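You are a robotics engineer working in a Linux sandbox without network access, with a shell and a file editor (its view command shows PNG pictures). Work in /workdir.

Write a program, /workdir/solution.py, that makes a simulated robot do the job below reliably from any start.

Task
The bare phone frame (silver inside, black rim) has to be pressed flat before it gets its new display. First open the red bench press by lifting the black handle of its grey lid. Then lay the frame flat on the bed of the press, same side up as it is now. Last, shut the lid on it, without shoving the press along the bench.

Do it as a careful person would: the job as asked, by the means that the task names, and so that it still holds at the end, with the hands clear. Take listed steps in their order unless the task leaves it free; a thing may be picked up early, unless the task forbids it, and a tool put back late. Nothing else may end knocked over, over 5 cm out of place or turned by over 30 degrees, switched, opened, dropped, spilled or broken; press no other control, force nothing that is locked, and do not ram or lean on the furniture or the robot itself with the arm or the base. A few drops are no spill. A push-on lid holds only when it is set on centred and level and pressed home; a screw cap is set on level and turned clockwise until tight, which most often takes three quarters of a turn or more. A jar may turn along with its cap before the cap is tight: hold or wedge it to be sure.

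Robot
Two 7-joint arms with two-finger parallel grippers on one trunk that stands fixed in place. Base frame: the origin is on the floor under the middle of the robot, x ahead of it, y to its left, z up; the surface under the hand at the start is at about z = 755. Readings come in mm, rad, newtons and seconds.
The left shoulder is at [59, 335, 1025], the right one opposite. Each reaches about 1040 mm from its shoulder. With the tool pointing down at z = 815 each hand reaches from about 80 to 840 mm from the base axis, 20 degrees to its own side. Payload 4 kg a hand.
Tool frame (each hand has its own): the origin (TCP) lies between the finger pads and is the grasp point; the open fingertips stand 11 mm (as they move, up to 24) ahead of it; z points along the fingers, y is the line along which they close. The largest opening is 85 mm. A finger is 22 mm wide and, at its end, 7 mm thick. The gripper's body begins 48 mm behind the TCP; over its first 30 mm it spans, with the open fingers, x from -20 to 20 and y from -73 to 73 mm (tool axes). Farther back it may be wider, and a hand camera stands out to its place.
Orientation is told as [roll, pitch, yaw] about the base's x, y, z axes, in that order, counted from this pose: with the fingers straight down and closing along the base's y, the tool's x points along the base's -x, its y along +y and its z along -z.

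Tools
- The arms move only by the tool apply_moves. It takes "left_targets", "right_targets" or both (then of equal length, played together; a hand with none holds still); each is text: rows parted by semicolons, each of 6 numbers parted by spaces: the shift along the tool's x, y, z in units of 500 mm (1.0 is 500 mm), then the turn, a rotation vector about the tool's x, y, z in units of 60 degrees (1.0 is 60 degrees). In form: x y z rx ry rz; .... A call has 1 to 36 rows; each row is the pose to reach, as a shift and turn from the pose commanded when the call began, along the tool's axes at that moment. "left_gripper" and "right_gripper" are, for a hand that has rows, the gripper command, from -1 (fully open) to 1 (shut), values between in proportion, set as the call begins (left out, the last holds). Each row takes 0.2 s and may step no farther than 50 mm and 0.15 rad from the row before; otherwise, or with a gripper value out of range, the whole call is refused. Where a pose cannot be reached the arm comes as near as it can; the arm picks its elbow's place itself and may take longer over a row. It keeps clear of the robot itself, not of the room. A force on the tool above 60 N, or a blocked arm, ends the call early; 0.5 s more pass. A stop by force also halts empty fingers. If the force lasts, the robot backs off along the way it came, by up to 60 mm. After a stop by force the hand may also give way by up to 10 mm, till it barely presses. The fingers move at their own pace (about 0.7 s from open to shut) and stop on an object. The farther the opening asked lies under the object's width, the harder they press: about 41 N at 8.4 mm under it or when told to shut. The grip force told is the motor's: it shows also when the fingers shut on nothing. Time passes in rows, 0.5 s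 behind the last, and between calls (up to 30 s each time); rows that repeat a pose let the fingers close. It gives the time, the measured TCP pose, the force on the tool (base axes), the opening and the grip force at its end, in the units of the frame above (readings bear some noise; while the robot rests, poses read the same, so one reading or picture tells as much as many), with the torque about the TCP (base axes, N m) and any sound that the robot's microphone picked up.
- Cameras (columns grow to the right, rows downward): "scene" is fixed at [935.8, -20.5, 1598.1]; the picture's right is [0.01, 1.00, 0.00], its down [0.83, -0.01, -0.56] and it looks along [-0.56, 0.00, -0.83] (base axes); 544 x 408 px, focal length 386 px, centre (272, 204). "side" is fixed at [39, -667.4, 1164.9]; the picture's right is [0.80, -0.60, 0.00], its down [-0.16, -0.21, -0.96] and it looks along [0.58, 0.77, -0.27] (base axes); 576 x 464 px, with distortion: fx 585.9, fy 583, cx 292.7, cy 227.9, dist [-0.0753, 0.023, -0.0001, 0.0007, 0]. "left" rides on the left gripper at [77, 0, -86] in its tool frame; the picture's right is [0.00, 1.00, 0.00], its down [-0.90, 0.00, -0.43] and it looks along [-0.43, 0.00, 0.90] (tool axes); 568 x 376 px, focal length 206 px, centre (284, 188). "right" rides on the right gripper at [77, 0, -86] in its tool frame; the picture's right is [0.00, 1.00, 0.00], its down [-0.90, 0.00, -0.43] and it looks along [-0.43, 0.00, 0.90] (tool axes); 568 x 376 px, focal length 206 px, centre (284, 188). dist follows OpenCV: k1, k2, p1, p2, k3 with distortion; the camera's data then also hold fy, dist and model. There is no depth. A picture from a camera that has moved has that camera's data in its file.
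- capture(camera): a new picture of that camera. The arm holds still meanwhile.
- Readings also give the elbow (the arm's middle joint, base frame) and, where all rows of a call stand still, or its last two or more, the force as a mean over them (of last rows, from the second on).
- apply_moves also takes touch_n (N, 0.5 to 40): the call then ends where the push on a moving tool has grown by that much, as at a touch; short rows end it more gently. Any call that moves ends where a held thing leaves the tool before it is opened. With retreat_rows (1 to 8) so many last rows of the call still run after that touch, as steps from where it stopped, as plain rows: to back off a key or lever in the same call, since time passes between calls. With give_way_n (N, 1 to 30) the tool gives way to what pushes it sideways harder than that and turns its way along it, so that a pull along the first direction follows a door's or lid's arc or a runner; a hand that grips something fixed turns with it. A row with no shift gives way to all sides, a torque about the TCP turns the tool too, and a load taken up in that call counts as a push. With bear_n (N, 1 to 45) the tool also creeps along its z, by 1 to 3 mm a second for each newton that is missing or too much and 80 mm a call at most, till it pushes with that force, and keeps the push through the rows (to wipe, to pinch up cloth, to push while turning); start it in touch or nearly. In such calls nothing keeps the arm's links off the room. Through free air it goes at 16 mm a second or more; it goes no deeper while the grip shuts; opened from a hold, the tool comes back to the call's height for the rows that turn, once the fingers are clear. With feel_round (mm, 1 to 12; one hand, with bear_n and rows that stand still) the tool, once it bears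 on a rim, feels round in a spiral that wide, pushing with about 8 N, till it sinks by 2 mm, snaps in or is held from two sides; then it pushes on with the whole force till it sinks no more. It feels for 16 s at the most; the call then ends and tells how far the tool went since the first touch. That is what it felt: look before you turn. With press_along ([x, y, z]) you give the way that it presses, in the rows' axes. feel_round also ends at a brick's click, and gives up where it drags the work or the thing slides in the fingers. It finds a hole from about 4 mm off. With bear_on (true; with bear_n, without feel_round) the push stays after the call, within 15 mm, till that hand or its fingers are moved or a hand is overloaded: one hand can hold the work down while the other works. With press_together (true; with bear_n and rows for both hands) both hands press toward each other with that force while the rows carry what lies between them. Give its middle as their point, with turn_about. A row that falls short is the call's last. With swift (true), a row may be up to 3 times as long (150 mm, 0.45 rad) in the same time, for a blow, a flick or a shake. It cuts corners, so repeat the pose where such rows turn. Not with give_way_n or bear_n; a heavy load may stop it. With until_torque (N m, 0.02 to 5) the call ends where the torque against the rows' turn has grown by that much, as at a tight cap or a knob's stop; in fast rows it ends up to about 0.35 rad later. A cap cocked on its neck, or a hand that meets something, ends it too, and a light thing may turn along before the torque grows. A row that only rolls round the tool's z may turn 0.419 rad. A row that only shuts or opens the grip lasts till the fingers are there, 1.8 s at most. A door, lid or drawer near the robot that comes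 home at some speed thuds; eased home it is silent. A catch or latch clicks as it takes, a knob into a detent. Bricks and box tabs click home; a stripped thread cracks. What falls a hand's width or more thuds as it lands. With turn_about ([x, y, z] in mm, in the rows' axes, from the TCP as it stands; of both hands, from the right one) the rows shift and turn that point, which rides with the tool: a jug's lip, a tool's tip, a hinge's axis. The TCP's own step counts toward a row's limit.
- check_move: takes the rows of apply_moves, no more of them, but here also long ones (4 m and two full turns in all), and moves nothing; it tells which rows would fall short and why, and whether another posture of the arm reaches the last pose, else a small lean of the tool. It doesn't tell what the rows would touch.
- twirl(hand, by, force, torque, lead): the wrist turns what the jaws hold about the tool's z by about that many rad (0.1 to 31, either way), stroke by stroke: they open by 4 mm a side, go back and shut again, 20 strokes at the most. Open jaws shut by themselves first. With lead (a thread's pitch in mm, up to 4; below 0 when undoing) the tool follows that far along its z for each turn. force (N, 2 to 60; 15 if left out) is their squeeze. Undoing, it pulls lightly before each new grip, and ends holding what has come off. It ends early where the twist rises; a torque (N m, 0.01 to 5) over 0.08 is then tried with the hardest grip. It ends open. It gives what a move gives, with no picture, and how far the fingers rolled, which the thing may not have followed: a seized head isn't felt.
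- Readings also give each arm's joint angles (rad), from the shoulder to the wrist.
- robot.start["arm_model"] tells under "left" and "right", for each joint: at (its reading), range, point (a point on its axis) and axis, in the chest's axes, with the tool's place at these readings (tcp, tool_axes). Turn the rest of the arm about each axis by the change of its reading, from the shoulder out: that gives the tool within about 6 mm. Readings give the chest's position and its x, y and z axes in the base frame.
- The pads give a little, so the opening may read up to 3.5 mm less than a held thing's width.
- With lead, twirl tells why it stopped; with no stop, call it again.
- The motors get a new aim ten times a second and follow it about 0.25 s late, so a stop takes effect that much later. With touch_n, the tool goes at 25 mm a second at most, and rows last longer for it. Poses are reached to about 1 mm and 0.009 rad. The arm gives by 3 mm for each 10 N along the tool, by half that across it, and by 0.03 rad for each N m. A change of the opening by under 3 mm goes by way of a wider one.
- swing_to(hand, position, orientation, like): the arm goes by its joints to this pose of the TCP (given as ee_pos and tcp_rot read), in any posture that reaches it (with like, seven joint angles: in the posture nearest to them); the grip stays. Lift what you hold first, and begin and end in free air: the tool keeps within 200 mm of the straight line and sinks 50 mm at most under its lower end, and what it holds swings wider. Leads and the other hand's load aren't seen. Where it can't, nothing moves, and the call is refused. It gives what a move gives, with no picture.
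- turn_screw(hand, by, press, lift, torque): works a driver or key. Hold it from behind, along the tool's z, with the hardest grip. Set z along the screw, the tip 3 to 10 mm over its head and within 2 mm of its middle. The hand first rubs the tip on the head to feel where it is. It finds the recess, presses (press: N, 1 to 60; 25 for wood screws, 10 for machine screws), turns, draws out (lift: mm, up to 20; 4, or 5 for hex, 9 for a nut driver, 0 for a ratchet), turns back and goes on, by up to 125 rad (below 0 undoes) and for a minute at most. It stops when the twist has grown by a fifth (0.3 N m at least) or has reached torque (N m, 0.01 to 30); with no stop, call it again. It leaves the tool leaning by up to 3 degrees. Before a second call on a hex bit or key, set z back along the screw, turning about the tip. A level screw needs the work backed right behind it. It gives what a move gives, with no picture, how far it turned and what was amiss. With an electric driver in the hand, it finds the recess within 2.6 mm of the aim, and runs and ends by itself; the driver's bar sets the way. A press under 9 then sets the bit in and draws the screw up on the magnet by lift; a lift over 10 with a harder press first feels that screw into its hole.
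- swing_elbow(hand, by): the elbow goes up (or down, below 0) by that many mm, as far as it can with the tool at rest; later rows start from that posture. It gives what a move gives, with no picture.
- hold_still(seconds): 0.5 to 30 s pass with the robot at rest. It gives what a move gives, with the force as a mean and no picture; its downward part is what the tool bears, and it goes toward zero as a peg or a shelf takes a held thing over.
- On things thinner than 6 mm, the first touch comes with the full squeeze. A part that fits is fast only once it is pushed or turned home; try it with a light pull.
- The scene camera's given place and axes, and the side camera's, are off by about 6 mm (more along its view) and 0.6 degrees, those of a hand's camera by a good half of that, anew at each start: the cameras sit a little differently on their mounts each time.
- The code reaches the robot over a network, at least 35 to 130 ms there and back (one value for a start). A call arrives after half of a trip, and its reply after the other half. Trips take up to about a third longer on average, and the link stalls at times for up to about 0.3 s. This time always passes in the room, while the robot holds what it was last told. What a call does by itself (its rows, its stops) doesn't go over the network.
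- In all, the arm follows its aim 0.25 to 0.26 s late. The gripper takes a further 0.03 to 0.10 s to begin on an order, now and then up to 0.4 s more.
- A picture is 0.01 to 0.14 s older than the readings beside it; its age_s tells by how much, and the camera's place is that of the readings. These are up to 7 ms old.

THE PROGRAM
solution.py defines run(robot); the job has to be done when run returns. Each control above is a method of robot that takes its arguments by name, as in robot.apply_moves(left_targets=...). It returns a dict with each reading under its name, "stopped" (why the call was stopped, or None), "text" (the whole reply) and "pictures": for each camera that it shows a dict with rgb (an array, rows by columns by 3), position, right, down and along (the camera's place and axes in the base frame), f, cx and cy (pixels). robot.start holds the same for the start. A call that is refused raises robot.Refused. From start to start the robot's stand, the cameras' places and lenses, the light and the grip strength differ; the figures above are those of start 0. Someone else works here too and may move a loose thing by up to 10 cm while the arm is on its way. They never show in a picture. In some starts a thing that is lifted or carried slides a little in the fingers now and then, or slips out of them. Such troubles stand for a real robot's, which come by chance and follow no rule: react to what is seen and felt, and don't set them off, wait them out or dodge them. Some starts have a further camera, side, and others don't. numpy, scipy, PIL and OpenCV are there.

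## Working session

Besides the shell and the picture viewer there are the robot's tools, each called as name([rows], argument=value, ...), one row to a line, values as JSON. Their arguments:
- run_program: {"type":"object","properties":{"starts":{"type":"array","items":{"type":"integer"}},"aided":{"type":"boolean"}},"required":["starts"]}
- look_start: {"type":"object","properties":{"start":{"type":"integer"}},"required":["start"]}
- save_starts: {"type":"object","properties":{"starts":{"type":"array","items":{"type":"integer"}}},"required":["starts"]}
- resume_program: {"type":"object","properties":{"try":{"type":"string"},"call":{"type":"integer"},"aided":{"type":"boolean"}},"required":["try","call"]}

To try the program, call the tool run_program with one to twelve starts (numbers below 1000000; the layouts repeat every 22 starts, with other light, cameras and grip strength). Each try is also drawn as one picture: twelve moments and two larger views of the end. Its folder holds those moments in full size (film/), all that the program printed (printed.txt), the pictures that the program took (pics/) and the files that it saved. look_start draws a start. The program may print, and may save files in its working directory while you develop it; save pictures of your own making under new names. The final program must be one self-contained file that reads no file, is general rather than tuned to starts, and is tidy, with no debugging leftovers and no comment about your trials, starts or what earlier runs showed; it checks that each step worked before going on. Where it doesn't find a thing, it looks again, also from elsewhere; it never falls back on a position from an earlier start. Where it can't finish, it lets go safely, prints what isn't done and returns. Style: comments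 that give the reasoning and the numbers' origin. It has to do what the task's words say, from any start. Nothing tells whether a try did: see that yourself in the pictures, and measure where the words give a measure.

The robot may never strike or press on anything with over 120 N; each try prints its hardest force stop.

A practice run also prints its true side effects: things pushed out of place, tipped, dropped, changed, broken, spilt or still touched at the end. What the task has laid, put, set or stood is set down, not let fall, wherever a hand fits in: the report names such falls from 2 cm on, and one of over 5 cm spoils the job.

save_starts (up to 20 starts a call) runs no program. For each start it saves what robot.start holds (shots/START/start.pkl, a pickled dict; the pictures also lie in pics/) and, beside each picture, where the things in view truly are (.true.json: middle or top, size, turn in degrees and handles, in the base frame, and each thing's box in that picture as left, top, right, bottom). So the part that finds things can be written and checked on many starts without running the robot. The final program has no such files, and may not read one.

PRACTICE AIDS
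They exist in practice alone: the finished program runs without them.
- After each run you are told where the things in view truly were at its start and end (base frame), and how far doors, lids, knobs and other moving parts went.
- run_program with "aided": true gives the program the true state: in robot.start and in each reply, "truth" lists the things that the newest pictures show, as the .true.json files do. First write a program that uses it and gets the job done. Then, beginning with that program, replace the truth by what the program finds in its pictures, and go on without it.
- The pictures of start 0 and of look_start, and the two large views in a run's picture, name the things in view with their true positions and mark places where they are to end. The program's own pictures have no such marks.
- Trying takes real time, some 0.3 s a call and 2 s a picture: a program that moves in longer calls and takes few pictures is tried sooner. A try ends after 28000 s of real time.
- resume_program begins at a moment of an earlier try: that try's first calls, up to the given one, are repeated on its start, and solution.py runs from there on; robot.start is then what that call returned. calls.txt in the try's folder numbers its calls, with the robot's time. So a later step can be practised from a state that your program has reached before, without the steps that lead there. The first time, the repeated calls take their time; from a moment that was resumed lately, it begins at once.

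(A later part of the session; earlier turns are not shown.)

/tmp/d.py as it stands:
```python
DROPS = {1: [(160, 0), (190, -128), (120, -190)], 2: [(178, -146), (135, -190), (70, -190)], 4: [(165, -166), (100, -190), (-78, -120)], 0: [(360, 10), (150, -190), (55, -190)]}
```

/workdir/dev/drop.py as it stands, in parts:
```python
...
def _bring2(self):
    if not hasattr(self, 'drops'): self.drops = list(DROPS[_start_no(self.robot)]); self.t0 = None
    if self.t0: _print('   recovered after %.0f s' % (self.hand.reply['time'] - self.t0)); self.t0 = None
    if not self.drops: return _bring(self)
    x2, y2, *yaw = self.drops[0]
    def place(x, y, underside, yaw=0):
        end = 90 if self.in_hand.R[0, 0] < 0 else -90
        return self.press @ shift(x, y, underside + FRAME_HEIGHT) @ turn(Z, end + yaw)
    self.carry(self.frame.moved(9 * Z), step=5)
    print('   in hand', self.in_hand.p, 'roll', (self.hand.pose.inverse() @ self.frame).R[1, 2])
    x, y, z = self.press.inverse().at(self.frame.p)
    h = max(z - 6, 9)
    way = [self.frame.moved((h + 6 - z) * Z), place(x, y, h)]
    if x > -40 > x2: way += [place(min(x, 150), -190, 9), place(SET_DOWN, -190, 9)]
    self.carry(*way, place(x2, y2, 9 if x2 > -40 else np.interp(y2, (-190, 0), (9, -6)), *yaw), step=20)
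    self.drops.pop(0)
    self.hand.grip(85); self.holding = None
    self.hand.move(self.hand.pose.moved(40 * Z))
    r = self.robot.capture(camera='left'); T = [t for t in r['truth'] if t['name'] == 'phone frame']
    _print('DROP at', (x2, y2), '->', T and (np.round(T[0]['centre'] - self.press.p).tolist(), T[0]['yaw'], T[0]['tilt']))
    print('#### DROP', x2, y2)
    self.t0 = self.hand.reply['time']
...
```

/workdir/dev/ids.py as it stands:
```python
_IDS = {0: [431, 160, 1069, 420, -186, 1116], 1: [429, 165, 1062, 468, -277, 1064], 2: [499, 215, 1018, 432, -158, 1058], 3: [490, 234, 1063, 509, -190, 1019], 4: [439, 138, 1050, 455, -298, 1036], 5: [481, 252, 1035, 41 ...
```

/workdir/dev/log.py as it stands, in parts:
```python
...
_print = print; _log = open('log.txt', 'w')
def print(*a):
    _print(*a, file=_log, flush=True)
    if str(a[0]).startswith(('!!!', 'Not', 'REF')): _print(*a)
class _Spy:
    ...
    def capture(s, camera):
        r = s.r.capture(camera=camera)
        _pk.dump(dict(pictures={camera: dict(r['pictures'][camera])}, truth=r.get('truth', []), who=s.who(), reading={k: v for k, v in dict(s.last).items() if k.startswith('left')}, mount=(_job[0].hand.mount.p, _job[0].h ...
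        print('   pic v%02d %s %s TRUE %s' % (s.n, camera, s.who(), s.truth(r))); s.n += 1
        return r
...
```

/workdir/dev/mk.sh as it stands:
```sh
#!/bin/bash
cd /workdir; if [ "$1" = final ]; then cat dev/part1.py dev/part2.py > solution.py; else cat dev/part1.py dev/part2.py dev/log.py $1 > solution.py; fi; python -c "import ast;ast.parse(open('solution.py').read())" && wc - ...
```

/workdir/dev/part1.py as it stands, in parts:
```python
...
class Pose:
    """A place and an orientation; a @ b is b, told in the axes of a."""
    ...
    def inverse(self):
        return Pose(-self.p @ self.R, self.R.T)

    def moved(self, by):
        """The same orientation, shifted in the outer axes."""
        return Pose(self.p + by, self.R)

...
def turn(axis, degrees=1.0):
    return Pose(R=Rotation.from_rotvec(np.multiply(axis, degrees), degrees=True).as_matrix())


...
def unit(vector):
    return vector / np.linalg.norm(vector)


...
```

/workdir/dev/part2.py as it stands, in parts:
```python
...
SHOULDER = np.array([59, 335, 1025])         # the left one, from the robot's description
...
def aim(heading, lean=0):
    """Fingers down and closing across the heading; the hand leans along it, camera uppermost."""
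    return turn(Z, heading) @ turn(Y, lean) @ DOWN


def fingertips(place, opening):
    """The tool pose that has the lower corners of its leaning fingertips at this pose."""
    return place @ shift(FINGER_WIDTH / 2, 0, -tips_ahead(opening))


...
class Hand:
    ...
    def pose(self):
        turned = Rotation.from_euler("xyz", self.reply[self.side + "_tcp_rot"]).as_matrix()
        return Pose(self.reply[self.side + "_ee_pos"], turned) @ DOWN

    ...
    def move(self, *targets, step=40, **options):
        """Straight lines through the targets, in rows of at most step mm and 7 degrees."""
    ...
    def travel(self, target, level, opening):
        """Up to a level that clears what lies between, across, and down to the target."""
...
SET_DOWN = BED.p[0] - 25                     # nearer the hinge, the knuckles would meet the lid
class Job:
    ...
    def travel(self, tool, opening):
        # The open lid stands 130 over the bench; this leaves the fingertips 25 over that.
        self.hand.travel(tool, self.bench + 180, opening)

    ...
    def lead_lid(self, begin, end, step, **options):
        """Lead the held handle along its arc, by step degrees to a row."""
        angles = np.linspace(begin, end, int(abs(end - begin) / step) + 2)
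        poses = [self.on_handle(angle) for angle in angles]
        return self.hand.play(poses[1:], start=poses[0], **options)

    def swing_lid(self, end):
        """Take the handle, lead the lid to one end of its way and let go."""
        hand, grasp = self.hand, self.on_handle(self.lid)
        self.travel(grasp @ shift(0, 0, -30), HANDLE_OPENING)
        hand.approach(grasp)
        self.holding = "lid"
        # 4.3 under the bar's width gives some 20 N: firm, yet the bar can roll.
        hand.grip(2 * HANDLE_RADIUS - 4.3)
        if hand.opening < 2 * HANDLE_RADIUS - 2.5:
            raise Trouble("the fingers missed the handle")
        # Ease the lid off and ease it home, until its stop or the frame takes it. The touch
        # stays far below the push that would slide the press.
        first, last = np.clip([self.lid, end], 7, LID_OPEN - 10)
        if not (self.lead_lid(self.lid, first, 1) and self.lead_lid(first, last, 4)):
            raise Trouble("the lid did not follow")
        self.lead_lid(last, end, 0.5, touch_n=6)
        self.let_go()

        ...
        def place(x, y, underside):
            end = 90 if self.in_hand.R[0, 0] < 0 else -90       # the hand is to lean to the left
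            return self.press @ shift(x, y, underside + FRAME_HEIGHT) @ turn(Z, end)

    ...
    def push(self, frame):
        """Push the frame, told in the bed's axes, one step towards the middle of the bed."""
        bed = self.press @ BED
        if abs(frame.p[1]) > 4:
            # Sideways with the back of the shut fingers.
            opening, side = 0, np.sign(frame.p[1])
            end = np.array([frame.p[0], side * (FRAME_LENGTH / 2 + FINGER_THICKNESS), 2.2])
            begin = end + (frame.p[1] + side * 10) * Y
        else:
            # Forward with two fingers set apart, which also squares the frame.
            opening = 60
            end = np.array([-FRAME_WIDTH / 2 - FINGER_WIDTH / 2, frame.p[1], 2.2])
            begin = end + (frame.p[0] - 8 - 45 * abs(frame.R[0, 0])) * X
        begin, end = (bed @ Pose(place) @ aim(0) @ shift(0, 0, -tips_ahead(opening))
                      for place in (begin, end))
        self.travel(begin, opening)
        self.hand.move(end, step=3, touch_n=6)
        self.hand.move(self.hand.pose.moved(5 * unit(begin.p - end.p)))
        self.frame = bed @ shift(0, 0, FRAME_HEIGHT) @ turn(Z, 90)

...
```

run_program(starts=[11,12,13,14,15,16], aided=true)

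```text
start 11: the program ran to its end; ended at 163 s after 82 calls; force stops 0; side effects: none; picture: runs/012_start11/film.png
truly, at the start (base frame, mm): press lid middle [370.0, 10.0, 790.0], turned to -4.0 degrees (shut 0.0, open 110.0); phone frame middle [695.0, 20.0, 795.0], turned 90.0 degrees; press bed top [364.0, 10.0, 774.0], turned 90.0 degrees; spray head middle [751.0, -205.0, 884.0], turned 128.0 degrees; steel screw dish middle [527.0, -150.0, 768.0], turned 90.0 degrees; spray trigger middle [765.0, -222.0, 952.0], turned to -0.0 degrees (shut 0.0, open 22.0); glue tin middle [525.0, -235.0, 769.0], turned -90.0 degrees; glass cleaner bottle middle [740.0, -190.0, 856.0], turned 128.0 degrees; tape roll middle [662.0, -205.0, 770.0], turned 90.0 degrees; small black battery middle [667.0, -150.0, 762.0], turned 82.0 degrees; blue glue brush middle [505.0, -19.0, 763.0], turned 92.0 degrees; steel tweezers middle [523.0, 110.0, 763.0], turned 86.0 degrees; tweezer arm middle [526.0, 99.0, 763.0], turned to -0.0 degrees (shut 0.0, open 4.0); bonding press middle [363.0, 10.0, 777.0], turned -90.0 degrees; white usb adapter middle [762.0, -240.0, 763.0], turned 90.0 degrees; yellow screen guard pack middle [797.0, -182.0, 761.0], turned 88.0 degrees
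truly, at the end (base frame, mm): press lid middle [369.0, 10.0, 793.0], turned to -0.3 degrees (shut 0.0, open 110.0); phone frame middle [365.0, 10.0, 778.0], turned 90.0 degrees; press bed top [364.0, 10.0, 774.0], turned 90.0 degrees; bonding press middle [363.0, 10.0, 777.0], turned -90.0 degrees; steel tweezers middle [523.0, 110.0, 763.0], turned 86.0 degrees; tweezer arm middle [526.0, 99.0, 763.0], turned to -0.0 degrees (shut 0.0, open 4.0); blue glue brush middle [505.0, -19.0, 763.0], turned 92.0 degrees; steel screw dish middle [527.0, -150.0, 768.0], turned 90.0 degrees; wireless charging pad middle [530.0, -550.0, 770.0], turned -90.0 degrees; glue tin middle [525.0, -235.0, 769.0], turned -90.0 degrees; laptop lid middle [729.0, 67.0, 788.0], turned to -0.0 degrees (shut 0.0, open 130.0); grey laptop middle [729.0, 67.0, 771.0], turned 85.0 degrees; test button middle [500.0, -660.0, 775.0], slid to -0.0 (shut 0.0, open 2.0); small black battery middle [667.0, -150.0, 762.0], turned 82.0 degrees; spray head middle [751.0, -205.0, 884.0], turned 128.0 degrees
truly, parts that move: press lid turns from 0 (shut) to 110 (open) degrees: -4 at the start, -4 to 110 on the way, -0.3 at the end; spray trigger turns from 0 (shut) to 22 (open) degrees: -0 at the start, -0 to -0 on the way, -0 at the end; tweezer arm turns from 0 (shut) to 4 (open) degrees: -0 at the start, -0 to -0 on the way, -0 at the end; laptop lid turns from 0 (shut) to 130 (open) degrees: -0 at the start, -0 to -0 on the way, -0 at the end; test button slides from 0 (shut) to 2 (open) mm: -0 at the start, -0 to -0 on the way, -0 at the end

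start 12: the program ran to its end; ended at 164 s after 82 calls; force stops 0; side effects: none; picture: runs/012_start12/film.png
truly, at the start (base frame, mm): press lid middle [370.0, -40.0, 790.0], turned to -4.0 degrees (shut 0.0, open 110.0); phone frame middle [695.0, -30.0, 795.0], turned 90.0 degrees; press bed top [364.0, -40.0, 774.0], turned 90.0 degrees; steel tweezers middle [523.0, 60.0, 763.0], turned 86.0 degrees; tweezer arm middle [526.0, 49.0, 763.0], turned to -0.0 degrees (shut 0.0, open 4.0); blue glue brush middle [505.0, -69.0, 763.0], turned 92.0 degrees; laptop lid middle [729.0, 17.0, 788.0], turned to -0.0 degrees (shut 0.0, open 130.0); plain paper sheet middle [758.0, 113.0, 761.0]; grey laptop middle [729.0, 17.0, 771.0], turned 85.0 degrees; bonding press middle [363.0, -40.0, 777.0], turned -90.0 degrees; steel screw dish middle [527.0, -200.0, 768.0], turned 90.0 degrees; glue tin middle [525.0, -285.0, 769.0], turned -90.0 degrees; spray head middle [751.0, -255.0, 884.0], turned 128.0 degrees; ruled sheet middle [774.0, 106.0, 760.0]; spray trigger middle [765.0, -272.0, 952.0], turned to -0.0 degrees (shut 0.0, open 22.0); tape roll middle [662.0, -255.0, 770.0], turned 90.0 degrees
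truly, at the end (base frame, mm): press lid middle [369.0, -40.0, 793.0], turned to -0.3 degrees (shut 0.0, open 110.0); phone frame middle [364.0, -41.0, 778.0], turned 90.0 degrees; press bed top [364.0, -40.0, 774.0], turned 90.0 degrees; bonding press middle [363.0, -40.0, 777.0], turned -90.0 degrees; steel tweezers middle [523.0, 60.0, 763.0], turned 86.0 degrees; tweezer arm middle [526.0, 49.0, 763.0], turned to -0.0 degrees (shut 0.0, open 4.0); blue glue brush middle [505.0, -69.0, 763.0], turned 92.0 degrees; steel screw dish middle [527.0, -200.0, 768.0], turned 90.0 degrees; glue tin middle [525.0, -285.0, 769.0], turned -90.0 degrees; wireless charging pad middle [530.0, -600.0, 770.0], turned -90.0 degrees; laptop lid middle [729.0, 17.0, 788.0], turned to -0.0 degrees (shut 0.0, open 130.0); grey laptop middle [729.0, 17.0, 771.0], turned 85.0 degrees; spray head middle [751.0, -255.0, 884.0], turned 128.0 degrees; spray trigger middle [765.0, -272.0, 952.0], turned to -0.0 degrees (shut 0.0, open 22.0); small black battery middle [667.0, -200.0, 762.0], turned 82.0 degrees
truly, parts that move: press lid turns from 0 (shut) to 110 (open) degrees: -4 at the start, -4 to 110 on the way, -0.3 at the end; tweezer arm turns from 0 (shut) to 4 (open) degrees: -0 at the start, -0 to -0 on the way, -0 at the end; laptop lid turns from 0 (shut) to 130 (open) degrees: -0 at the start, -0 to -0 on the way, -0 at the end; spray trigger turns from 0 (shut) to 22 (open) degrees: -0 at the start, -0 to -0 on the way, -0 at the end; new phone display flex cable turns from 0 (shut) to 170 (open) degrees: -0 at the start, -0 to -0 on the way, -0 at the end

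start 13: the program ran to its end; ended at 184 s after 93 calls; force stops 0; side effects: none; picture: runs/012_start13/film.png
truly, at the start (base frame, mm): press lid middle [370.0, 10.0, 790.0], turned to -4.0 degrees (shut 0.0, open 110.0); phone frame middle [695.0, 21.0, 795.0], turned 90.0 degrees; press bed top [364.0, 10.0, 774.0], turned 90.0 degrees; steel tweezers middle [523.0, 110.0, 763.0], turned 86.0 degrees; tweezer arm middle [526.0, 99.0, 763.0], turned to -0.0 degrees (shut 0.0, open 4.0); glue tin middle [525.0, -235.0, 769.0], turned -90.0 degrees; steel screw dish middle [527.0, -150.0, 768.0], turned 90.0 degrees; spray head middle [751.0, -204.0, 884.0], turned 128.0 degrees; bonding press middle [363.0, 10.0, 777.0], turned -90.0 degrees; blue glue brush middle [505.0, -18.0, 763.0], turned 92.0 degrees; spray trigger middle [765.0, -222.0, 952.0], turned to -0.0 degrees (shut 0.0, open 22.0); tape roll middle [662.0, -205.0, 770.0], turned 90.0 degrees; small black battery middle [667.0, -150.0, 762.0], turned 82.0 degrees; glass cleaner bottle middle [740.0, -190.0, 856.0], turned 128.0 degrees; laptop lid middle [729.0, 68.0, 788.0], turned to -0.0 degrees (shut 0.0, open 130.0); grey laptop middle [729.0, 68.0, 771.0], turned 85.0 degrees
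truly, at the end (base frame, mm): press lid middle [369.0, 10.0, 793.0], turned to -0.3 degrees (shut 0.0, open 110.0); phone frame middle [364.0, 10.0, 778.0], turned 90.0 degrees; press bed top [364.0, 10.0, 774.0], turned 90.0 degrees; bonding press middle [363.0, 10.0, 777.0], turned -90.0 degrees; steel tweezers middle [523.0, 110.0, 763.0], turned 86.0 degrees; tweezer arm middle [526.0, 99.0, 763.0], turned to -0.0 degrees (shut 0.0, open 4.0); blue glue brush middle [505.0, -18.0, 763.0], turned 92.0 degrees; steel screw dish middle [527.0, -150.0, 768.0], turned 90.0 degrees; wireless charging pad middle [530.0, -550.0, 770.0], turned -90.0 degrees; glue tin middle [525.0, -235.0, 769.0], turned -90.0 degrees; laptop lid middle [729.0, 68.0, 788.0], turned to -0.0 degrees (shut 0.0, open 130.0); grey laptop middle [729.0, 68.0, 771.0], turned 85.0 degrees; test button middle [500.0, -660.0, 775.0], slid to -0.0 (shut 0.0, open 2.0); small black battery middle [667.0, -150.0, 762.0], turned 82.0 degrees; spray head middle [751.0, -204.0, 884.0], turned 128.0 degrees
truly, parts that move: press lid turns from 0 (shut) to 110 (open) degrees: -4 at the start, -4 to 110 on the way, -0.3 at the end; tweezer arm turns from 0 (shut) to 4 (open) degrees: -0 at the start, -0 to -0 on the way, -0 at the end; spray trigger turns from 0 (shut) to 22 (open) degrees: -0 at the start, -0 to -0 on the way, -0 at the end; laptop lid turns from 0 (shut) to 130 (open) degrees: -0 at the start, -0 to -0 on the way, -0 at the end; test button slides from 0 (shut) to 2 (open) mm: -0 at the start, -0 to -0 on the way, -0 at the end; new phone display flex cable turns from 0 (shut) to 170 (open) degrees: -0 at the start, -0 to -0 on the way, -0 at the end

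start 14: the program ran to its end; ended at 156 s after 82 calls; force stops 0; side effects: none; picture: runs/012_start14/film.png
truly, at the start (base frame, mm): press lid middle [370.0, -40.0, 790.0], turned to -4.0 degrees (shut 0.0, open 110.0); phone frame middle [695.0, -29.0, 795.0], turned 90.0 degrees; press bed top [364.0, -40.0, 774.0], turned 90.0 degrees; steel tweezers middle [523.0, 60.0, 763.0], turned 86.0 degrees; tweezer arm middle [526.0, 49.0, 763.0], turned to -0.0 degrees (shut 0.0, open 4.0); steel screw dish middle [527.0, -200.0, 768.0], turned 90.0 degrees; bonding press middle [363.0, -40.0, 777.0], turned -90.0 degrees; glue tin middle [525.0, -285.0, 769.0], turned -90.0 degrees; blue glue brush middle [505.0, -68.0, 763.0], turned 92.0 degrees; spray head middle [751.0, -254.0, 884.0], turned 128.0 degrees; spray trigger middle [765.0, -272.0, 952.0], turned to -0.0 degrees (shut 0.0, open 22.0); tape roll middle [662.0, -255.0, 770.0], turned 90.0 degrees; laptop lid middle [729.0, 18.0, 788.0], turned to -0.0 degrees (shut 0.0, open 130.0); small black battery middle [667.0, -200.0, 762.0], turned 82.0 degrees; grey laptop middle [729.0, 18.0, 771.0], turned 85.0 degrees; glass cleaner bottle middle [740.0, -240.0, 856.0], turned 128.0 degrees
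truly, at the end (base frame, mm): press lid middle [369.0, -40.0, 793.0], turned to -0.3 degrees (shut 0.0, open 110.0); phone frame middle [366.0, -40.0, 778.0], turned 90.0 degrees; press bed top [364.0, -40.0, 774.0], turned 90.0 degrees; bonding press middle [363.0, -40.0, 777.0], turned -90.0 degrees; steel tweezers middle [523.0, 60.0, 763.0], turned 86.0 degrees; tweezer arm middle [526.0, 49.0, 763.0], turned to -0.0 degrees (shut 0.0, open 4.0); blue glue brush middle [505.0, -68.0, 763.0], turned 92.0 degrees; steel screw dish middle [527.0, -200.0, 768.0], turned 90.0 degrees; glue tin middle [525.0, -285.0, 769.0], turned -90.0 degrees; wireless charging pad middle [530.0, -600.0, 770.0], turned -90.0 degrees; laptop lid middle [729.0, 18.0, 788.0], turned to -0.0 degrees (shut 0.0, open 130.0); grey laptop middle [729.0, 18.0, 771.0], turned 85.0 degrees; spray head middle [751.0, -254.0, 884.0], turned 128.0 degrees; spray trigger middle [765.0, -272.0, 952.0], turned to -0.0 degrees (shut 0.0, open 22.0); small black battery middle [667.0, -200.0, 762.0], turned 82.0 degrees
truly, parts that move: press lid turns from 0 (shut) to 110 (open) degrees: -4 at the start, -4 to 110 on the way, -0.3 at the end; tweezer arm turns from 0 (shut) to 4 (open) degrees: -0 at the start, -0 to -0 on the way, -0 at the end; spray trigger turns from 0 (shut) to 22 (open) degrees: -0 at the start, -0 to -0 on the way, -0 at the end; laptop lid turns from 0 (shut) to 130 (open) degrees: -0 at the start, -0 to -0 on the way, -0 at the end; new phone display flex cable turns from 0 (shut) to 170 (open) degrees: -0 at the start, -0 to -0 on the way, -0 at the end

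start 15: the program ran to its end; ended at 156 s after 82 calls; force stops 0; side effects: none; picture: runs/012_start15/film.png
truly, at the start (base frame, mm): press lid middle [370.0, 10.0, 790.0], turned to -4.0 degrees (shut 0.0, open 110.0); phone frame middle [695.0, 20.0, 795.0], turned 90.0 degrees; press bed top [364.0, 10.0, 774.0], turned 90.0 degrees; steel tweezers middle [523.0, 110.0, 763.0], turned 86.0 degrees; tweezer arm middle [526.0, 99.0, 763.0], turned to -0.0 degrees (shut 0.0, open 4.0); steel screw dish middle [527.0, -150.0, 768.0], turned 90.0 degrees; spray head middle [751.0, -205.0, 884.0], turned 128.0 degrees; glue tin middle [525.0, -235.0, 769.0], turned -90.0 degrees; blue glue brush middle [505.0, -19.0, 763.0], turned 92.0 degrees; bonding press middle [363.0, 10.0, 777.0], turned -90.0 degrees; spray trigger middle [765.0, -222.0, 952.0], turned to -0.0 degrees (shut 0.0, open 22.0); laptop lid middle [729.0, 67.0, 788.0], turned to -0.0 degrees (shut 0.0, open 130.0); tape roll middle [662.0, -205.0, 770.0], turned 90.0 degrees; plain paper sheet middle [758.0, 163.0, 761.0]; small black battery middle [667.0, -150.0, 762.0], turned 82.0 degrees; glass cleaner bottle middle [740.0, -190.0, 856.0], turned 128.0 degrees
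truly, at the end (base frame, mm): press lid middle [369.0, 10.0, 793.0], turned to -0.3 degrees (shut 0.0, open 110.0); phone frame middle [365.0, 10.0, 778.0], turned 90.0 degrees; press bed top [364.0, 10.0, 774.0], turned 90.0 degrees; bonding press middle [363.0, 10.0, 777.0], turned -90.0 degrees; steel tweezers middle [523.0, 110.0, 763.0], turned 86.0 degrees; tweezer arm middle [526.0, 99.0, 763.0], turned to -0.0 degrees (shut 0.0, open 4.0); blue glue brush middle [505.0, -19.0, 763.0], turned 92.0 degrees; steel screw dish middle [527.0, -150.0, 768.0], turned 90.0 degrees; wireless charging pad middle [530.0, -550.0, 770.0], turned -90.0 degrees; glue tin middle [525.0, -235.0, 769.0], turned -90.0 degrees; laptop lid middle [729.0, 67.0, 788.0], turned to -0.0 degrees (shut 0.0, open 130.0); test button middle [500.0, -660.0, 775.0], slid to -0.0 (shut 0.0, open 2.0); grey laptop middle [729.0, 67.0, 771.0], turned 85.0 degrees; small black battery middle [667.0, -150.0, 762.0], turned 82.0 degrees; spray head middle [751.0, -205.0, 884.0], turned 128.0 degrees
truly, parts that move: press lid turns from 0 (shut) to 110 (open) degrees: -4 at the start, -4 to 110 on the way, -0.3 at the end; tweezer arm turns from 0 (shut) to 4 (open) degrees: -0 at the start, -0 to -0 on the way, -0 at the end; spray trigger turns from 0 (shut) to 22 (open) degrees: -0 at the start, -0 to -0 on the way, -0 at the end; laptop lid turns from 0 (shut) to 130 (open) degrees: -0 at the start, -0 to -0 on the way, -0 at the end; test button slides from 0 (shut) to 2 (open) mm: -0 at the start, -0 to -0 on the way, -0 at the end; new phone display flex cable turns from 0 (shut) to 170 (open) degrees: -0 at the start, -0 to -0 on the way, -0 at the end

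start 16: the program ran to its end; ended at 154 s after 82 calls; force stops 0; side effects: none; picture: runs/012_start16/film.png
truly, at the start (base frame, mm): press lid middle [370.0, -40.0, 790.0], turned to -4.0 degrees (shut 0.0, open 110.0); phone frame middle [695.0, -29.0, 795.0], turned 90.0 degrees; press bed top [364.0, -40.0, 774.0], turned 90.0 degrees; steel screw dish middle [527.0, -200.0, 768.0], turned 90.0 degrees; glue tin middle [525.0, -285.0, 769.0], turned -90.0 degrees; steel tweezers middle [523.0, 60.0, 763.0], turned 86.0 degrees; spray head middle [751.0, -254.0, 884.0], turned 128.0 degrees; tweezer arm middle [526.0, 49.0, 763.0], turned to -0.0 degrees (shut 0.0, open 4.0); bonding press middle [363.0, -40.0, 777.0], turned -90.0 degrees; blue glue brush middle [505.0, -68.0, 763.0], turned 92.0 degrees; spray trigger middle [765.0, -272.0, 952.0], turned to -0.0 degrees (shut 0.0, open 22.0); tape roll middle [662.0, -255.0, 770.0], turned 90.0 degrees; small black battery middle [667.0, -200.0, 762.0], turned 82.0 degrees; glass cleaner bottle middle [740.0, -240.0, 856.0], turned 128.0 degrees; laptop lid middle [729.0, 18.0, 788.0], turned to -0.0 degrees (shut 0.0, open 130.0)
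truly, at the end (base frame, mm): press lid middle [369.0, -40.0, 793.0], turned to -0.3 degrees (shut 0.0, open 110.0); phone frame middle [367.0, -39.0, 778.0], turned 90.0 degrees; press bed top [364.0, -40.0, 774.0], turned 90.0 degrees; bonding press middle [363.0, -40.0, 777.0], turned -90.0 degrees; steel tweezers middle [523.0, 60.0, 763.0], turned 86.0 degrees; tweezer arm middle [526.0, 49.0, 763.0], turned to -0.0 degrees (shut 0.0, open 4.0); blue glue brush middle [505.0, -68.0, 763.0], turned 92.0 degrees; steel screw dish middle [527.0, -200.0, 768.0], turned 90.0 degrees; glue tin middle [525.0, -285.0, 769.0], turned -90.0 degrees; wireless charging pad middle [530.0, -600.0, 770.0], turned -90.0 degrees; laptop lid middle [729.0, 18.0, 788.0], turned to -0.0 degrees (shut 0.0, open 130.0); grey laptop middle [729.0, 18.0, 771.0], turned 85.0 degrees; spray head middle [751.0, -254.0, 884.0], turned 128.0 degrees; small black battery middle [667.0, -200.0, 762.0], turned 82.0 degrees; spray trigger middle [765.0, -272.0, 952.0], turned to -0.0 degrees (shut 0.0, open 22.0)
truly, parts that move: press lid turns from 0 (shut) to 110 (open) degrees: -4 at the start, -4 to 110 on the way, -0.3 at the end; tweezer arm turns from 0 (shut) to 4 (open) degrees: -0 at the start, -0 to -0 on the way, -0 at the end; spray trigger turns from 0 (shut) to 22 (open) degrees: -0 at the start, -0 to -0 on the way, -0 at the end; laptop lid turns from 0 (shut) to 130 (open) degrees: -0 at the start, -0 to -0 on the way, -0 at the end
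```

```bash
cd /workdir; for d in runs/012_*; do echo == $d; grep -E "fit press|TROUBLE|heard" $d/log.txt | sed -E 's/.*lid ([-0-9.]+) q ([0-9.]+).*/\1:\2/; s/^ *([0-9.]+) ([a-z_<]+).*(heard[^]]*).*/[\1 \2 \3]/' | tr '\n' ' '; echo; grep -E "fit frame" $d/log.txt | sed -E 's/.* q ([0-9.]+).*/\1/' | tr '\n' ' '; echo; done; grep -E "push|TRUE" runs/012_start13/log.txt | cut -c1-190 | tail -32
```

```text
== runs/012_start11
19.9:0.16 -1.4:0.74 -4.8:0.87 -4.2:0.74 -5.2:0.73 -4.4:0.80 -4.3:0.68 108.3:0.98 108.2:0.98 108.9:0.98 108.5:0.98 108.5:0.98 [153.4 lead_lid<swing_lid<shut_lid heard: thud'] -0.8:0.64 101.8:0.27 -0.9:0.64 -8.8:0.01 4.4:0.12 108.5:0.10 112.5:0.23 108.5:0.07 
0.00 0.87 0.87 0.91 1.00 1.00 1.00 1.00 0.91 0.82 
== runs/012_start12
10.7:0.13 -1.6:0.73 -4.2:0.87 -4.7:0.75 -4.6:0.73 -4.1:0.82 -4.0:0.69 108.3:1.00 108.7:0.98 108.8:0.94 108.6:0.98 108.7:0.98 [156.2 lead_lid<swing_lid<shut_lid heard: thud'] -0.9:0.73 
0.00 0.76 0.91 0.91 1.00 1.00 1.00 1.00 0.96 0.91 
== runs/012_start13
-2.0:0.21 -2.4:0.74 -4.5:0.85 -4.6:0.74 -5.6:0.70 -4.4:0.78 -3.8:0.79 [33.8 lead_lid<swing_lid<open_lid heard: thud'] 108.9:0.98 108.7:0.92 109.2:0.92 109.8:0.77 108.5:0.97 108.8:0.98 [176.1 lead_lid<swing_lid<shut_lid heard: thud'] -1.1:0.74 
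0.00 0.76 1.00 1.00 1.00 1.00 1.00 1.00 0.89 0.98 0.84 
== runs/012_start14
23.9:0.24 -2.0:0.74 -4.9:0.91 -4.5:0.82 -5.0:0.76 -4.3:0.84 -4.3:0.70 [33.6 lead_lid<swing_lid<open_lid heard: thud'] 108.2:0.89 108.4:0.95 108.5:0.90 108.5:0.98 108.5:0.98 -1.5:0.73 
0.00 0.84 0.98 1.00 1.00 1.00 1.00 1.00 1.00 0.93 
== runs/012_start15
42.2:0.22 -2.5:0.74 -4.7:0.88 -4.6:0.80 -5.3:0.74 -4.4:0.83 -4.2:0.71 108.6:0.98 108.4:0.98 108.7:0.98 108.7:0.98 108.5:0.98 -1.2:0.74 
0.00 0.76 1.00 1.00 1.00 0.96 0.96 1.00 0.84 0.82 
== runs/012_start16
18.8:0.16 -2.0:0.75 -3.9:0.83 -4.8:0.76 -5.2:0.70 -4.3:0.79 -4.4:0.67 [32.4 lead_lid<swing_lid<open_lid heard: thud'] 108.5:1.00 108.6:1.00 108.6:0.98 108.9:0.98 108.5:0.81 -1.0:0.74 
0.00 0.82 0.78 0.96 1.00 1.00 1.00 1.00 0.96 0.89 
   pic v00 left look<look_from<wide_views<find_press<open_li TRUE ([695.0, 21.0, 795.0], 90.0, 0) | ([417.0, 10.0, 792.0], -90.0, -4.0)
   pic v01 left look<look_from<find_press<open_lid TRUE ([695.0, 21.0, 795.0], 90.0, 0) | ([417.0, 10.0, 792.0], -90.0, -4.0)
   pic v02 left look<look_from<find_press<open_lid TRUE ([695.0, 21.0, 795.0], 90.0, 0) | ([417.0, 10.0, 792.0], -90.0, -4.0)
   pic v03 left look<look_from<find_press<open_lid TRUE ([695.0, 21.0, 795.0], 90.0, 0) | ([417.0, 10.0, 792.0], -90.0, -4.0)
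   pic v04 left look<look_from<see_press<open_lid TRUE ([695.0, 21.0, 795.0], 90.0, 0) | ([417.0, 10.0, 792.0], -90.0, -4.0)
   pic v05 left look<look_from<see_press<open_lid TRUE ([695.0, 21.0, 795.0], 90.0, 0) | ([417.0, 10.0, 792.0], -90.0, 110.0)
   pic v06 left look<look_from<see_press<open_lid<lay_frame TRUE ([695.0, 21.0, 795.0], 90.0, 0) | ([417.0, 10.0, 792.0], -90.0, 110.0)
   pic v07 left look<look_from<wide_views<places<find_frame< TRUE ([695.0, 21.0, 795.0], 90.0, 0) | ([417.0, 10.0, 792.0], -90.0, 110.0)
   pic v08 left look<look_from<find_frame<lay_frame TRUE ([695.0, 21.0, 795.0], 90.0, 0) | ([417.0, 10.0, 792.0], None, 110.0)
   pic v09 left look<pick_up<lay_frame TRUE ([695.0, 21.0, 795.0], 90.0, 0) | ([417.0, 10.0, 792.0], None, 110.0)
   pic v10 left look<pick_up<lay_frame TRUE ([695.0, 21.0, 795.0], 90.0, 0) | ([417.0, 10.0, 792.0], None, 110.0)
   pic v11 left look<carry<bring_to_bed<lay_frame TRUE ([695.0, 20.0, 804.0], 90.0, 0) | ([417.0, 10.0, 792.0], None, 110.0)
   pic v12 left look<carry<bring_to_bed<lay_frame TRUE ([338.0, -222.0, 791.0], 90.0, 1) | ([417.0, 10.0, 792.0], -90.0, 110.0)
   pic v13 left look<carry<bring_to_bed<lay_frame TRUE ([338.0, 7.0, 789.0], 90.0, 0) | ([417.0, 10.0, 792.0], -90.0, 110.0)
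   pic v14 left look<look_from<see_press<open_lid<lay_frame TRUE ([340.0, 10.0, 778.0], 90.0, 0) | ([417.0, 10.0, 792.0], -90.0, 110.0)
   pic v15 left look<look_from<find_frame<lay_frame TRUE ([340.0, 10.0, 778.0], 90.0, 0) | ([417.0, 10.0, 792.0], -90.0, 110.0)
 105.9 move<travel<travel<push<lay_frame            n2  [339.9  75.8 937.5] rot[ 0. 35. 90.] F[0. 0. 0.] w84.9 g0 q[-0.6  0.5 -1.2  2.2 -0.2  0.5  1.3]  
 109.3 move<travel<travel<push<lay_frame            n14 [286.8   9.7 934.7] rot[-0. -0. -0.] F[ 1. -1. -0.] w60.5 g0 q[ 0.2  0.6 -1.1  1.8  0.5  1.1  1.6]  
 115.5 move<approach<travel<travel<push<lay_frame   n14 [286.9  10.1 796.6] rot[-0. -0.  0.] F[0. 0. 1.] w60.5 g0 q[ 0.4  0.8 -0.8  2.   0.8  0.7  1.4]  
 118.4 move<push<lay_frame                          n11 [310.1  10.3 793.3] rot[-0.  0.  0.] F[-0.  0. -0.] w60.5 g0 q[ 0.4  0.8 -0.8  2.   0.8  0.8  1.5] STOP:row 11 (left hand): the force 
 119.2 move<push<lay_frame                          n1  [305.1  10.8 793.9] rot[-0.  0.  0.] F[ 0. -0.  1.] w60.5 g0 q[ 0.4  0.8 -0.8  2.   0.8  0.8  1.5]  
   pic v16 left look<look_from<see_press<open_lid<lay_frame TRUE ([356.0, 10.0, 778.0], 90.0, 0) | ([417.0, 10.0, 792.0], -90.0, 110.0)
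   pic v17 left look<look_from<find_frame<lay_frame TRUE ([356.0, 10.0, 778.0], 90.0, 0) | ([417.0, 10.0, 792.0], -90.0, 110.0)
 130.5 move<travel<travel<push<lay_frame            n2  [364.9  73.9 934.8] rot[ 0. 35. 90.] F[-0.  0.  0.] w85.2 g0 q[-0.6  0.5 -1.1  2.1 -0.2  0.5  1.3]  
 133.9 move<travel<travel<push<lay_frame            n14 [304.9  11.7 936.7] rot[0. 0. 0.] F[ 0. -0. -0.] w60.6 g0 q[ 0.2  0.6 -1.   1.8  0.5  1.1  1.7]  
 140.3 move<approach<travel<travel<push<lay_frame   n15 [301.8  10.2 795.7] rot[ 0. -0.  0.] F[ 1. -0. -0.] w60.6 g0 q[ 0.4  0.8 -0.8  2.   0.8  0.8  1.5]  
 142.1 move<push<lay_frame                          n6  [317.8  11.2 794.8] rot[ 0. -0.  0.] F[-0.  0.  1.] w60.6 g0 q[ 0.4  0.8 -0.8  1.9  0.8  0.8  1.5]  
 142.9 move<push<lay_frame                          n1  [312.6  10.3 795.4] rot[-0. -0.  0.] F[ 0. -0.  1.] w60.6 g0 q[ 0.4  0.8 -0.8  2.   0.8  0.8  1.5]  
   pic v18 left look<look_from<see_press<open_lid<lay_frame TRUE ([364.0, 10.0, 778.0], 90.0, 0) | ([417.0, 10.0, 792.0], -90.0, 110.0)
   pic v19 left look<look_from<find_frame<lay_frame TRUE ([364.0, 10.0, 778.0], 90.0, 0) | ([417.0, 10.0, 792.0], -90.0, 110.0)
   pic v20 left look<look_from<see_press<shut_lid TRUE ([364.0, 10.0, 778.0], 90.0, 0) | ([417.0, 10.0, 792.0], -90.0, 110.0)
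   pic v21 left look<look_from<see_press<shut_lid TRUE ([364.0, 10.0, 778.0], 90.0, 0) | ([417.0, 10.0, 792.0], -90.0, -0.3)
```

View /workdir/runs/012_start13/film.png

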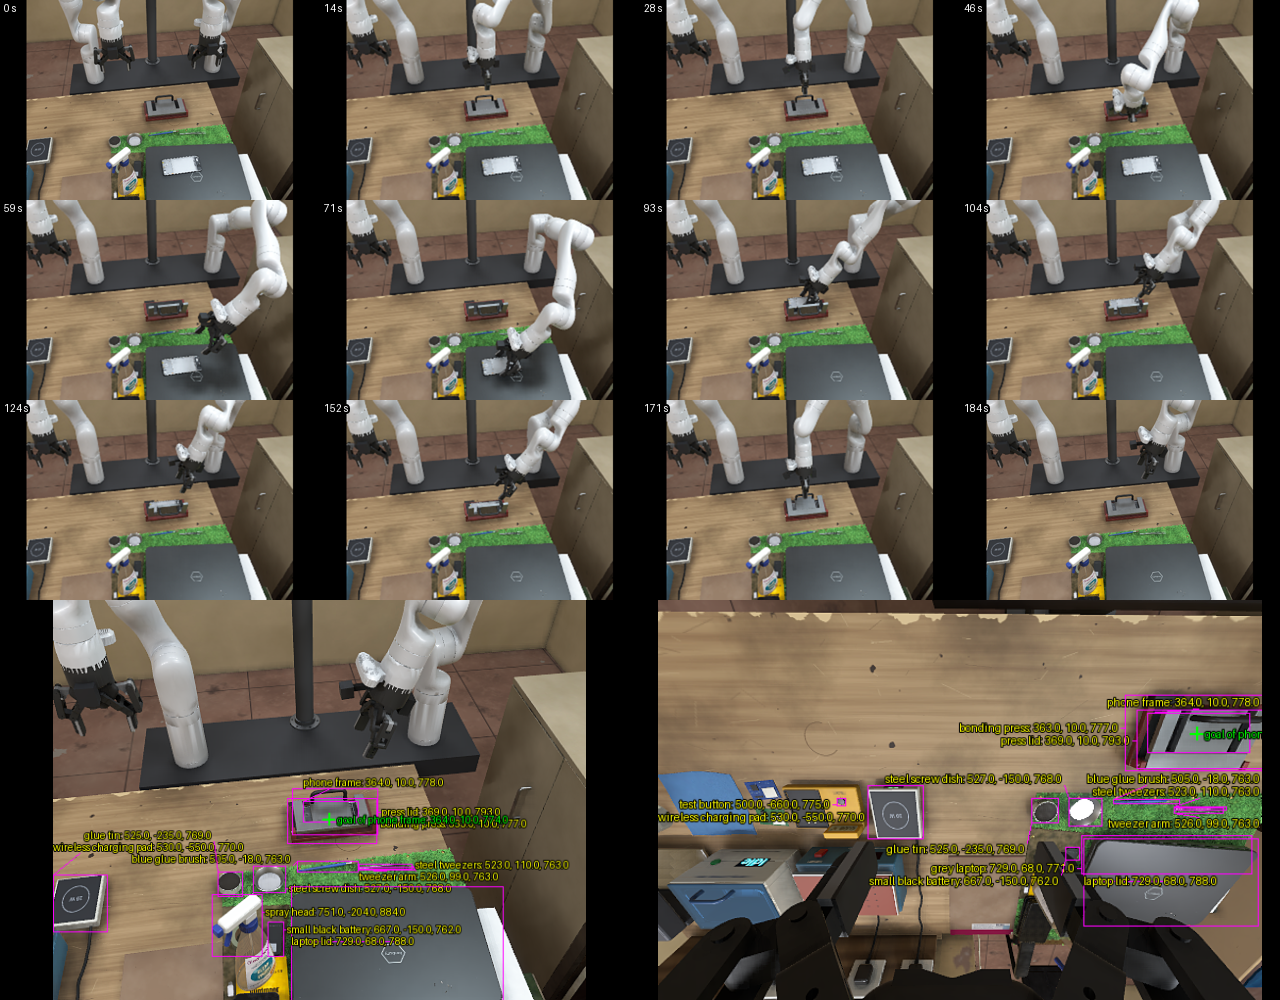

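```bash
cd /workdir; for d in runs/012_*; do echo == $d; grep -E "lead_lid|grip<swing|grip<let_go<swing" $d/log.txt | sed -E 's/q\[[^]]*\]//' | cut -c1-175; done
```

```text
== runs/012_start11
  31.3 grip<swing_lid<open_lid                      n4  [329.5   9.9 830.9] rot[-20.   0.  90.] F[ 0. -2.  0.] w9.6 g19   
  34.3 lead_lid<swing_lid<open_lid                  n12 [335.4   9.7 843.5] rot[-16.   0.  90.] F[-5. -3. -6.] w9.6 g19   
  39.7 lead_lid<swing_lid<open_lid                  n24 [471.   10.  874.8] rot[16.  1. 89.] F[-1. -4.  0.] w9.6 g19   
  44.6 lead_lid<swing_lid<open_lid                  n21 [481.9  10.2 865.6] rot[20.  1. 89.] F[-4. -2.  2.] w9.6 g20   
  46.6 grip<let_go<swing_lid<open_lid               n4  [481.9  10.2 865.6] rot[20.  1. 89.] F[-0.  1. -1.] w28.4 g0   
 140.5 grip<swing_lid<shut_lid                      n4  [482.4   9.9 866.8] rot[19.  0. 89.] F[ 0. -1. -1.] w9.4 g20   
 143.0 lead_lid<swing_lid<shut_lid                  n9  [472.    9.9 875.2] rot[17.  0. 89.] F[ 2. -1. -1.] w9.9 g20   
 148.4 lead_lid<swing_lid<shut_lid                  n24 [337.4  10.5 845.3] rot[-16.   0.  89.] F[-2. -4. -7.] w9.6 g20   
 153.4 lead_lid<swing_lid<shut_lid                  n23 [332.   10.5 836.4] rot[-19.   0.  90.] F[-0. -1.  0.] w9.6 g20  STOP:row 22 (left hand): the force on the tool changed
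 155.1 grip<let_go<swing_lid<shut_lid               n4  [331.9  11.3 836.5] rot[-19.   0.  90.] F[-1. -1.  0.] w28.3 g0   
== runs/012_start12
  30.8 grip<swing_lid<open_lid                      n4  [329.6 -39.3 831.4] rot[-20.   0.  90.] F[ 2. -1. -0.] w9.4 g11   
  33.7 lead_lid<swing_lid<open_lid                  n11 [335.2 -39.3 843.9] rot[-16.  -0.  90.] F[-4. -1. -7.] w9.4 g12   
  39.1 lead_lid<swing_lid<open_lid                  n24 [471.4 -39.9 874.6] rot[16.  0. 90.] F[2. 0. 3.] w9.9 g11   
  44.0 lead_lid<swing_lid<open_lid                  n21 [482.  -40.  865.5] rot[20.  0. 89.] F[-1.  3.  4.] w9.6 g11   
  46.1 grip<let_go<swing_lid<open_lid               n4  [482.  -40.  865.5] rot[20.  0. 89.] F[ 0. -0. -0.] w28.3 g0   
 143.6 grip<swing_lid<shut_lid                      n4  [481.9 -39.7 865.4] rot[19.  1. 89.] F[-2.  1.  1.] w9.7 g10   
 146.1 lead_lid<swing_lid<shut_lid                  n9  [471.5 -40.1 874.2] rot[16.  0. 90.] F[ 1.  2. -1.] w10.0 g11   
 151.6 lead_lid<swing_lid<shut_lid                  n24 [337.3 -40.5 844.6] rot[-16.   0.  90.] F[-2. -1. -6.] w9.8 g13   
 156.2 lead_lid<swing_lid<shut_lid                  n23 [332.3 -40.2 835.6] rot[-19.   0.  90.] F[-1.  2. -1.] w9.8 g12  STOP:row 20 (left hand): the force on the tool changed
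 157.9 grip<let_go<swing_lid<shut_lid               n4  [333.  -41.1 835.4] rot[-19.   0.  90.] F[ 0.  0. -1.] w28.7 g0   
== runs/012_start13
  31.0 grip<swing_lid<open_lid                      n4  [329.3  10.7 831.9] rot[-20.  -1.  90.] F[-4.  0.  0.] w9.5 g12   
  33.8 lead_lid<swing_lid<open_lid                  n11 [335.   10.8 843.9] rot[-15.  -1.  90.] F[-10.  -2.  -4.] w9.5 g12   ['heard: thud']
  39.3 lead_lid<swing_lid<open_lid                  n24 [472.6  10.8 873. ] rot[16.  0. 90.] F[ 0. -6. -0.] w9.9 g13   
  44.2 lead_lid<swing_lid<open_lid                  n21 [481.9  11.1 865.6] rot[20. -0. 89.] F[-1. -0. -1.] w9.3 g12  STOP:row 21 (left hand): the force on the tool changed by
  45.8 grip<let_go<swing_lid<open_lid               n4  [482.8  10.9 866. ] rot[20. -1. 90.] F[-1. -0. -1.] w28.5 g0   
 163.5 grip<swing_lid<shut_lid                      n4  [482.1  11.6 865.7] rot[20.  0. 89.] F[-3.  1.  0.] w10.1 g11   
 166.0 lead_lid<swing_lid<shut_lid                  n9  [471.6  11.3 874.5] rot[17. -0. 90.] F[-0.  3. -1.] w10.1 g12   
 171.4 lead_lid<swing_lid<shut_lid                  n24 [339.4  11.3 847.5] rot[-16.   0.  90.] F[-2.  2. -7.] w9.7 g12   
 176.1 lead_lid<swing_lid<shut_lid                  n23 [332.3  11.3 835.9] rot[-19.   0.  90.] F[-1.  1. -6.] w9.7 g11  STOP:row 20 (left hand): the force on the tool changed
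 177.7 grip<let_go<swing_lid<shut_lid               n4  [332.6  10.6 835.6] rot[-19.   0.  90.] F[ 1. -0. -0.] w28.6 g0   
== runs/012_start14
  30.6 grip<swing_lid<open_lid                      n4  [330.  -41.2 830.2] rot[-20.  -0.  90.] F[-3.  2. -0.] w9.8 g22   
  33.6 lead_lid<swing_lid<open_lid                  n12 [336.4 -41.5 844.5] rot[-16.  -0.  90.] F[-2. -2. -7.] w9.8 g22   ['heard: thud']
  39.0 lead_lid<swing_lid<open_lid                  n24 [470.5 -41.2 875.2] rot[16.  0. 89.] F[ 1. -3. -1.] w9.8 g23   
  43.8 lead_lid<swing_lid<open_lid                  n21 [482.1 -41.1 865.5] rot[20.  0. 89.] F[-2.  0.  4.] w9.8 g22   
  45.8 grip<let_go<swing_lid<open_lid               n4  [482.1 -41.1 865.5] rot[20.  0. 89.] F[-0.  1.  1.] w28.3 g0   
 136.3 grip<swing_lid<shut_lid                      n4  [482.1 -38.9 865.5] rot[19.  0. 89.] F[ 0. -1.  0.] w9.5 g20   
 138.7 lead_lid<swing_lid<shut_lid                  n9  [471.2 -39.  874.7] rot[16. -0. 89.] F[ 4.  1. -1.] w10.0 g20   
 144.1 lead_lid<swing_lid<shut_lid                  n24 [338.9 -39.2 847.4] rot[-16.  -0.  90.] F[ 2.  2. -9.] w9.6 g21   
 148.8 lead_lid<swing_lid<shut_lid                  n23 [332.4 -39.  835.9] rot[-19.   0.  90.] F[-0.  0. -6.] w9.6 g20  STOP:row 21 (left hand): the force on the tool changed
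 150.4 grip<let_go<swing_lid<shut_lid               n4  [332.1 -38.9 835.8] rot[-20.   0.  90.] F[-1.  0.  1.] w28.6 g0   
== runs/012_start15
  30.9 grip<swing_lid<open_lid                      n4  [329.9   8.8 830.7] rot[-20.  -0.  90.] F[ 0. -0. -1.] w9.3 g16   
  33.9 lead_lid<swing_lid<open_lid                  n12 [335.6   8.7 842.8] rot[-16.  -0.  90.] F[-5.  2. -6.] w9.3 g16   
  39.2 lead_lid<swing_lid<open_lid                  n24 [471.8   8.6 873.5] rot[16.  0. 89.] F[2. 1. 1.] w9.3 g16   
  44.0 lead_lid<swing_lid<open_lid                  n21 [481.8   8.5 864.9] rot[20.  0. 89.] F[-1.  2.  4.] w9.3 g16   
  46.0 grip<let_go<swing_lid<open_lid               n4  [481.8   8.5 865. ] rot[20.  0. 90.] F[-1. -0. -0.] w28.4 g0   
 136.2 grip<swing_lid<shut_lid                      n4  [482.    9.7 865.5] rot[20.  0. 90.] F[-2.  2.  1.] w10.2 g15   
 138.5 lead_lid<swing_lid<shut_lid                  n9  [472.9   9.4 873.5] rot[17.  0. 89.] F[ 1.  3. -2.] w10.2 g16   
 143.9 lead_lid<swing_lid<shut_lid                  n24 [337.9   9.  846.7] rot[-16.   0.  90.] F[-3.  2. -6.] w9.6 g15   
 148.5 lead_lid<swing_lid<shut_lid                  n23 [332.1   8.9 835.8] rot[-19.   0.  90.] F[-3.  2. -1.] w9.6 g16  STOP:row 20 (left hand): the force on the tool changed
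 150.0 grip<let_go<swing_lid<shut_lid               n4  [332.9   8.9 834.9] rot[-19.   0.  90.] F[ 0. -0.  0.] w28.4 g0   
== runs/012_start16
  29.5 grip<swing_lid<open_lid                      n4  [330.  -39.6 829.6] rot[-20.   0.  90.] F[-2.  0.  0.] w9.3 g23   
  32.4 lead_lid<swing_lid<open_lid                  n12 [336.9 -39.4 844.2] rot[-16.  -0.  90.] F[-4. -1. -5.] w9.3 g23   ['heard: thud']
  37.8 lead_lid<swing_lid<open_lid                  n24 [472.7 -39.5 873.1] rot[17.  1. 89.] F[0. 1. 0.] w9.3 g23   
  42.8 lead_lid<swing_lid<open_lid                  n21 [481.9 -39.5 865.1] rot[20.  1. 89.] F[ 0. -0. -1.] w9.3 g23  STOP:row 21 (left hand): the force on the tool changed by
  44.5 grip<let_go<swing_lid<open_lid               n4  [481.9 -39.9 865.2] rot[20.  0. 90.] F[-1. -2. -0.] w28.7 g0   
 134.3 grip<swing_lid<shut_lid                      n4  [481.6 -40.8 864.9] rot[20. -0. 89.] F[-3. -1.  1.] w9.7 g21   
 136.7 lead_lid<swing_lid<shut_lid                  n9  [471.6 -40.6 873.7] rot[16.  0. 89.] F[ 3.  0. -1.] w9.7 g21   
 142.0 lead_lid<swing_lid<shut_lid                  n24 [338.5 -40.6 844.6] rot[-16.   0.  89.] F[-1. -4. -7.] w9.7 g20   
 147.0 lead_lid<swing_lid<shut_lid                  n23 [332.4 -40.5 834.8] rot[-19.   0.  90.] F[ 0. -1. -5.] w9.7 g20  STOP:row 22 (left hand): the force on the tool changed
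 148.6 grip<let_go<swing_lid<shut_lid               n4  [332.5 -39.6 834.9] rot[-20.   0.  90.] F[-0. -0.  0.] w28.6 g0   
```

```bash
cd /workdir; python - <<'E'
s=open('dev/part2.py').read()
s=s.replace("self.lead_lid(self.lid, first, 1) and","self.lead_lid(self.lid, first, 0.4) and").replace("self.lead_lid(last, end, 0.5, touch_n=6)","self.lead_lid(last, end, 0.25, touch_n=6)")
s=s.replace("FINGER_THICKNESS), 2.2])","FINGER_THICKNESS), 2.8])").replace("frame.p[1], 2.2])","frame.p[1], 2.8])")
open('dev/part2.py','w').write(s)
s=open('dev/drop.py').read()
s=s.replace("[place(min(x, 150), -190, 9), place(SET_DOWN, -190, 9)]","[place(min(x, 150), -235, 9), place(SET_DOWN, -235, -6)]").replace("np.interp(y2, (-190, 0), (9, -6))","-6")
open('dev/drop.py','w').write(s)
E
cat > dev/moved.py <<'E'

# ---- dev harness: slide the frame away behind the program's back, just before it is picked up
def _start_no(robot):
    me = np.r_[robot.start['left_ee_pos'], robot.start['right_ee_pos']]
    return min(_IDS, key=lambda i: np.abs(me - _IDS[i]).max())
_pick = Job.pick_up
def _pick2(self, pinch):
    if not hasattr(self, 'moves'): self.moves = list(MOVES[_start_no(self.robot)])
    if self.moves:
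        dx, dy, dyaw = self.moves.pop(0); hand = self.hand; back = hand.pose; f = self.frame
        d = unit((SHOULDER - f.p) * [1, 1, 0]); heading = np.degrees(np.arctan2(d[1], d[0]))
        heading = 180 if dx > 0 else 90
        op = 40 if not dx > 0 else 60
        tool = fingertips(Pose(f.p - (18 * X if dx > 0 else 0)) @ aim(heading if dx <= 0 else heading - 10, 30), op)
        self.travel(tool.moved(20 * Z), op)
        hand.move(tool.moved(-25 * Z), step=3, touch_n=4)
        c = Pose(f.p); goal = c.moved(np.array([dx, dy, 0])) @ turn(Z, dyaw) @ c.inverse() @ hand.pose
        hand.move(goal, step=4, bear_n=6, press_along=list(-Z @ hand.pose.R))
        self.travel(back, 85)
        r = self.robot.capture(camera='left'); T = [t for t in r['truth'] if t['name'] == 'phone frame']
        _print('MOVED', (dx, dy, dyaw), '->', T and (np.round(T[0]['centre'] - self.press.p).tolist(), T[0]['yaw'], T[0]['tilt']))
        print('#### MOVED')
    return _pick(self, pinch)
Job.pick_up = _pick2
_drag = Job.drag
def _drag2(self):
    _print('   drag: roll %.0f misses %d' % (self.frame.roll, self.misses)); _drag(self)
Job.drag = _drag2
E
echo "MOVES={0:[(95,0,0)],3:[(70,-70,15)],6:[(0,-90,0)],9:[(-60,70,-35)]}" > /tmp/d.py; cat dev/ids.py /tmp/d.py dev/moved.py > /tmp/x.py; dev/mk.sh /tmp/x.py; grep -h "TRUE" runs/009_start{3,6,9}/log.txt | grep v00 | cut -c1-200
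```

```text
978 solution.py
   pic v00 left look<look_from<guesses<find_press<open_lid TRUE ([745.0, 20.0, 795.0], 90.0, 0) | ([467.0, 10.0, 792.0], -90.0, -4.0)
   pic v00 left look<look_from<guesses<find_press<open_lid TRUE ([745.0, 21.0, 795.0], 90.0, 0) | ([467.0, 10.0, 792.0], -90.0, -4.0)
   pic v00 left look<look_from<guesses<find_press<open_lid TRUE ([745.0, 20.0, 795.0], 90.0, 0) | ([467.0, 10.0, 792.0], -90.0, -4.0)
```

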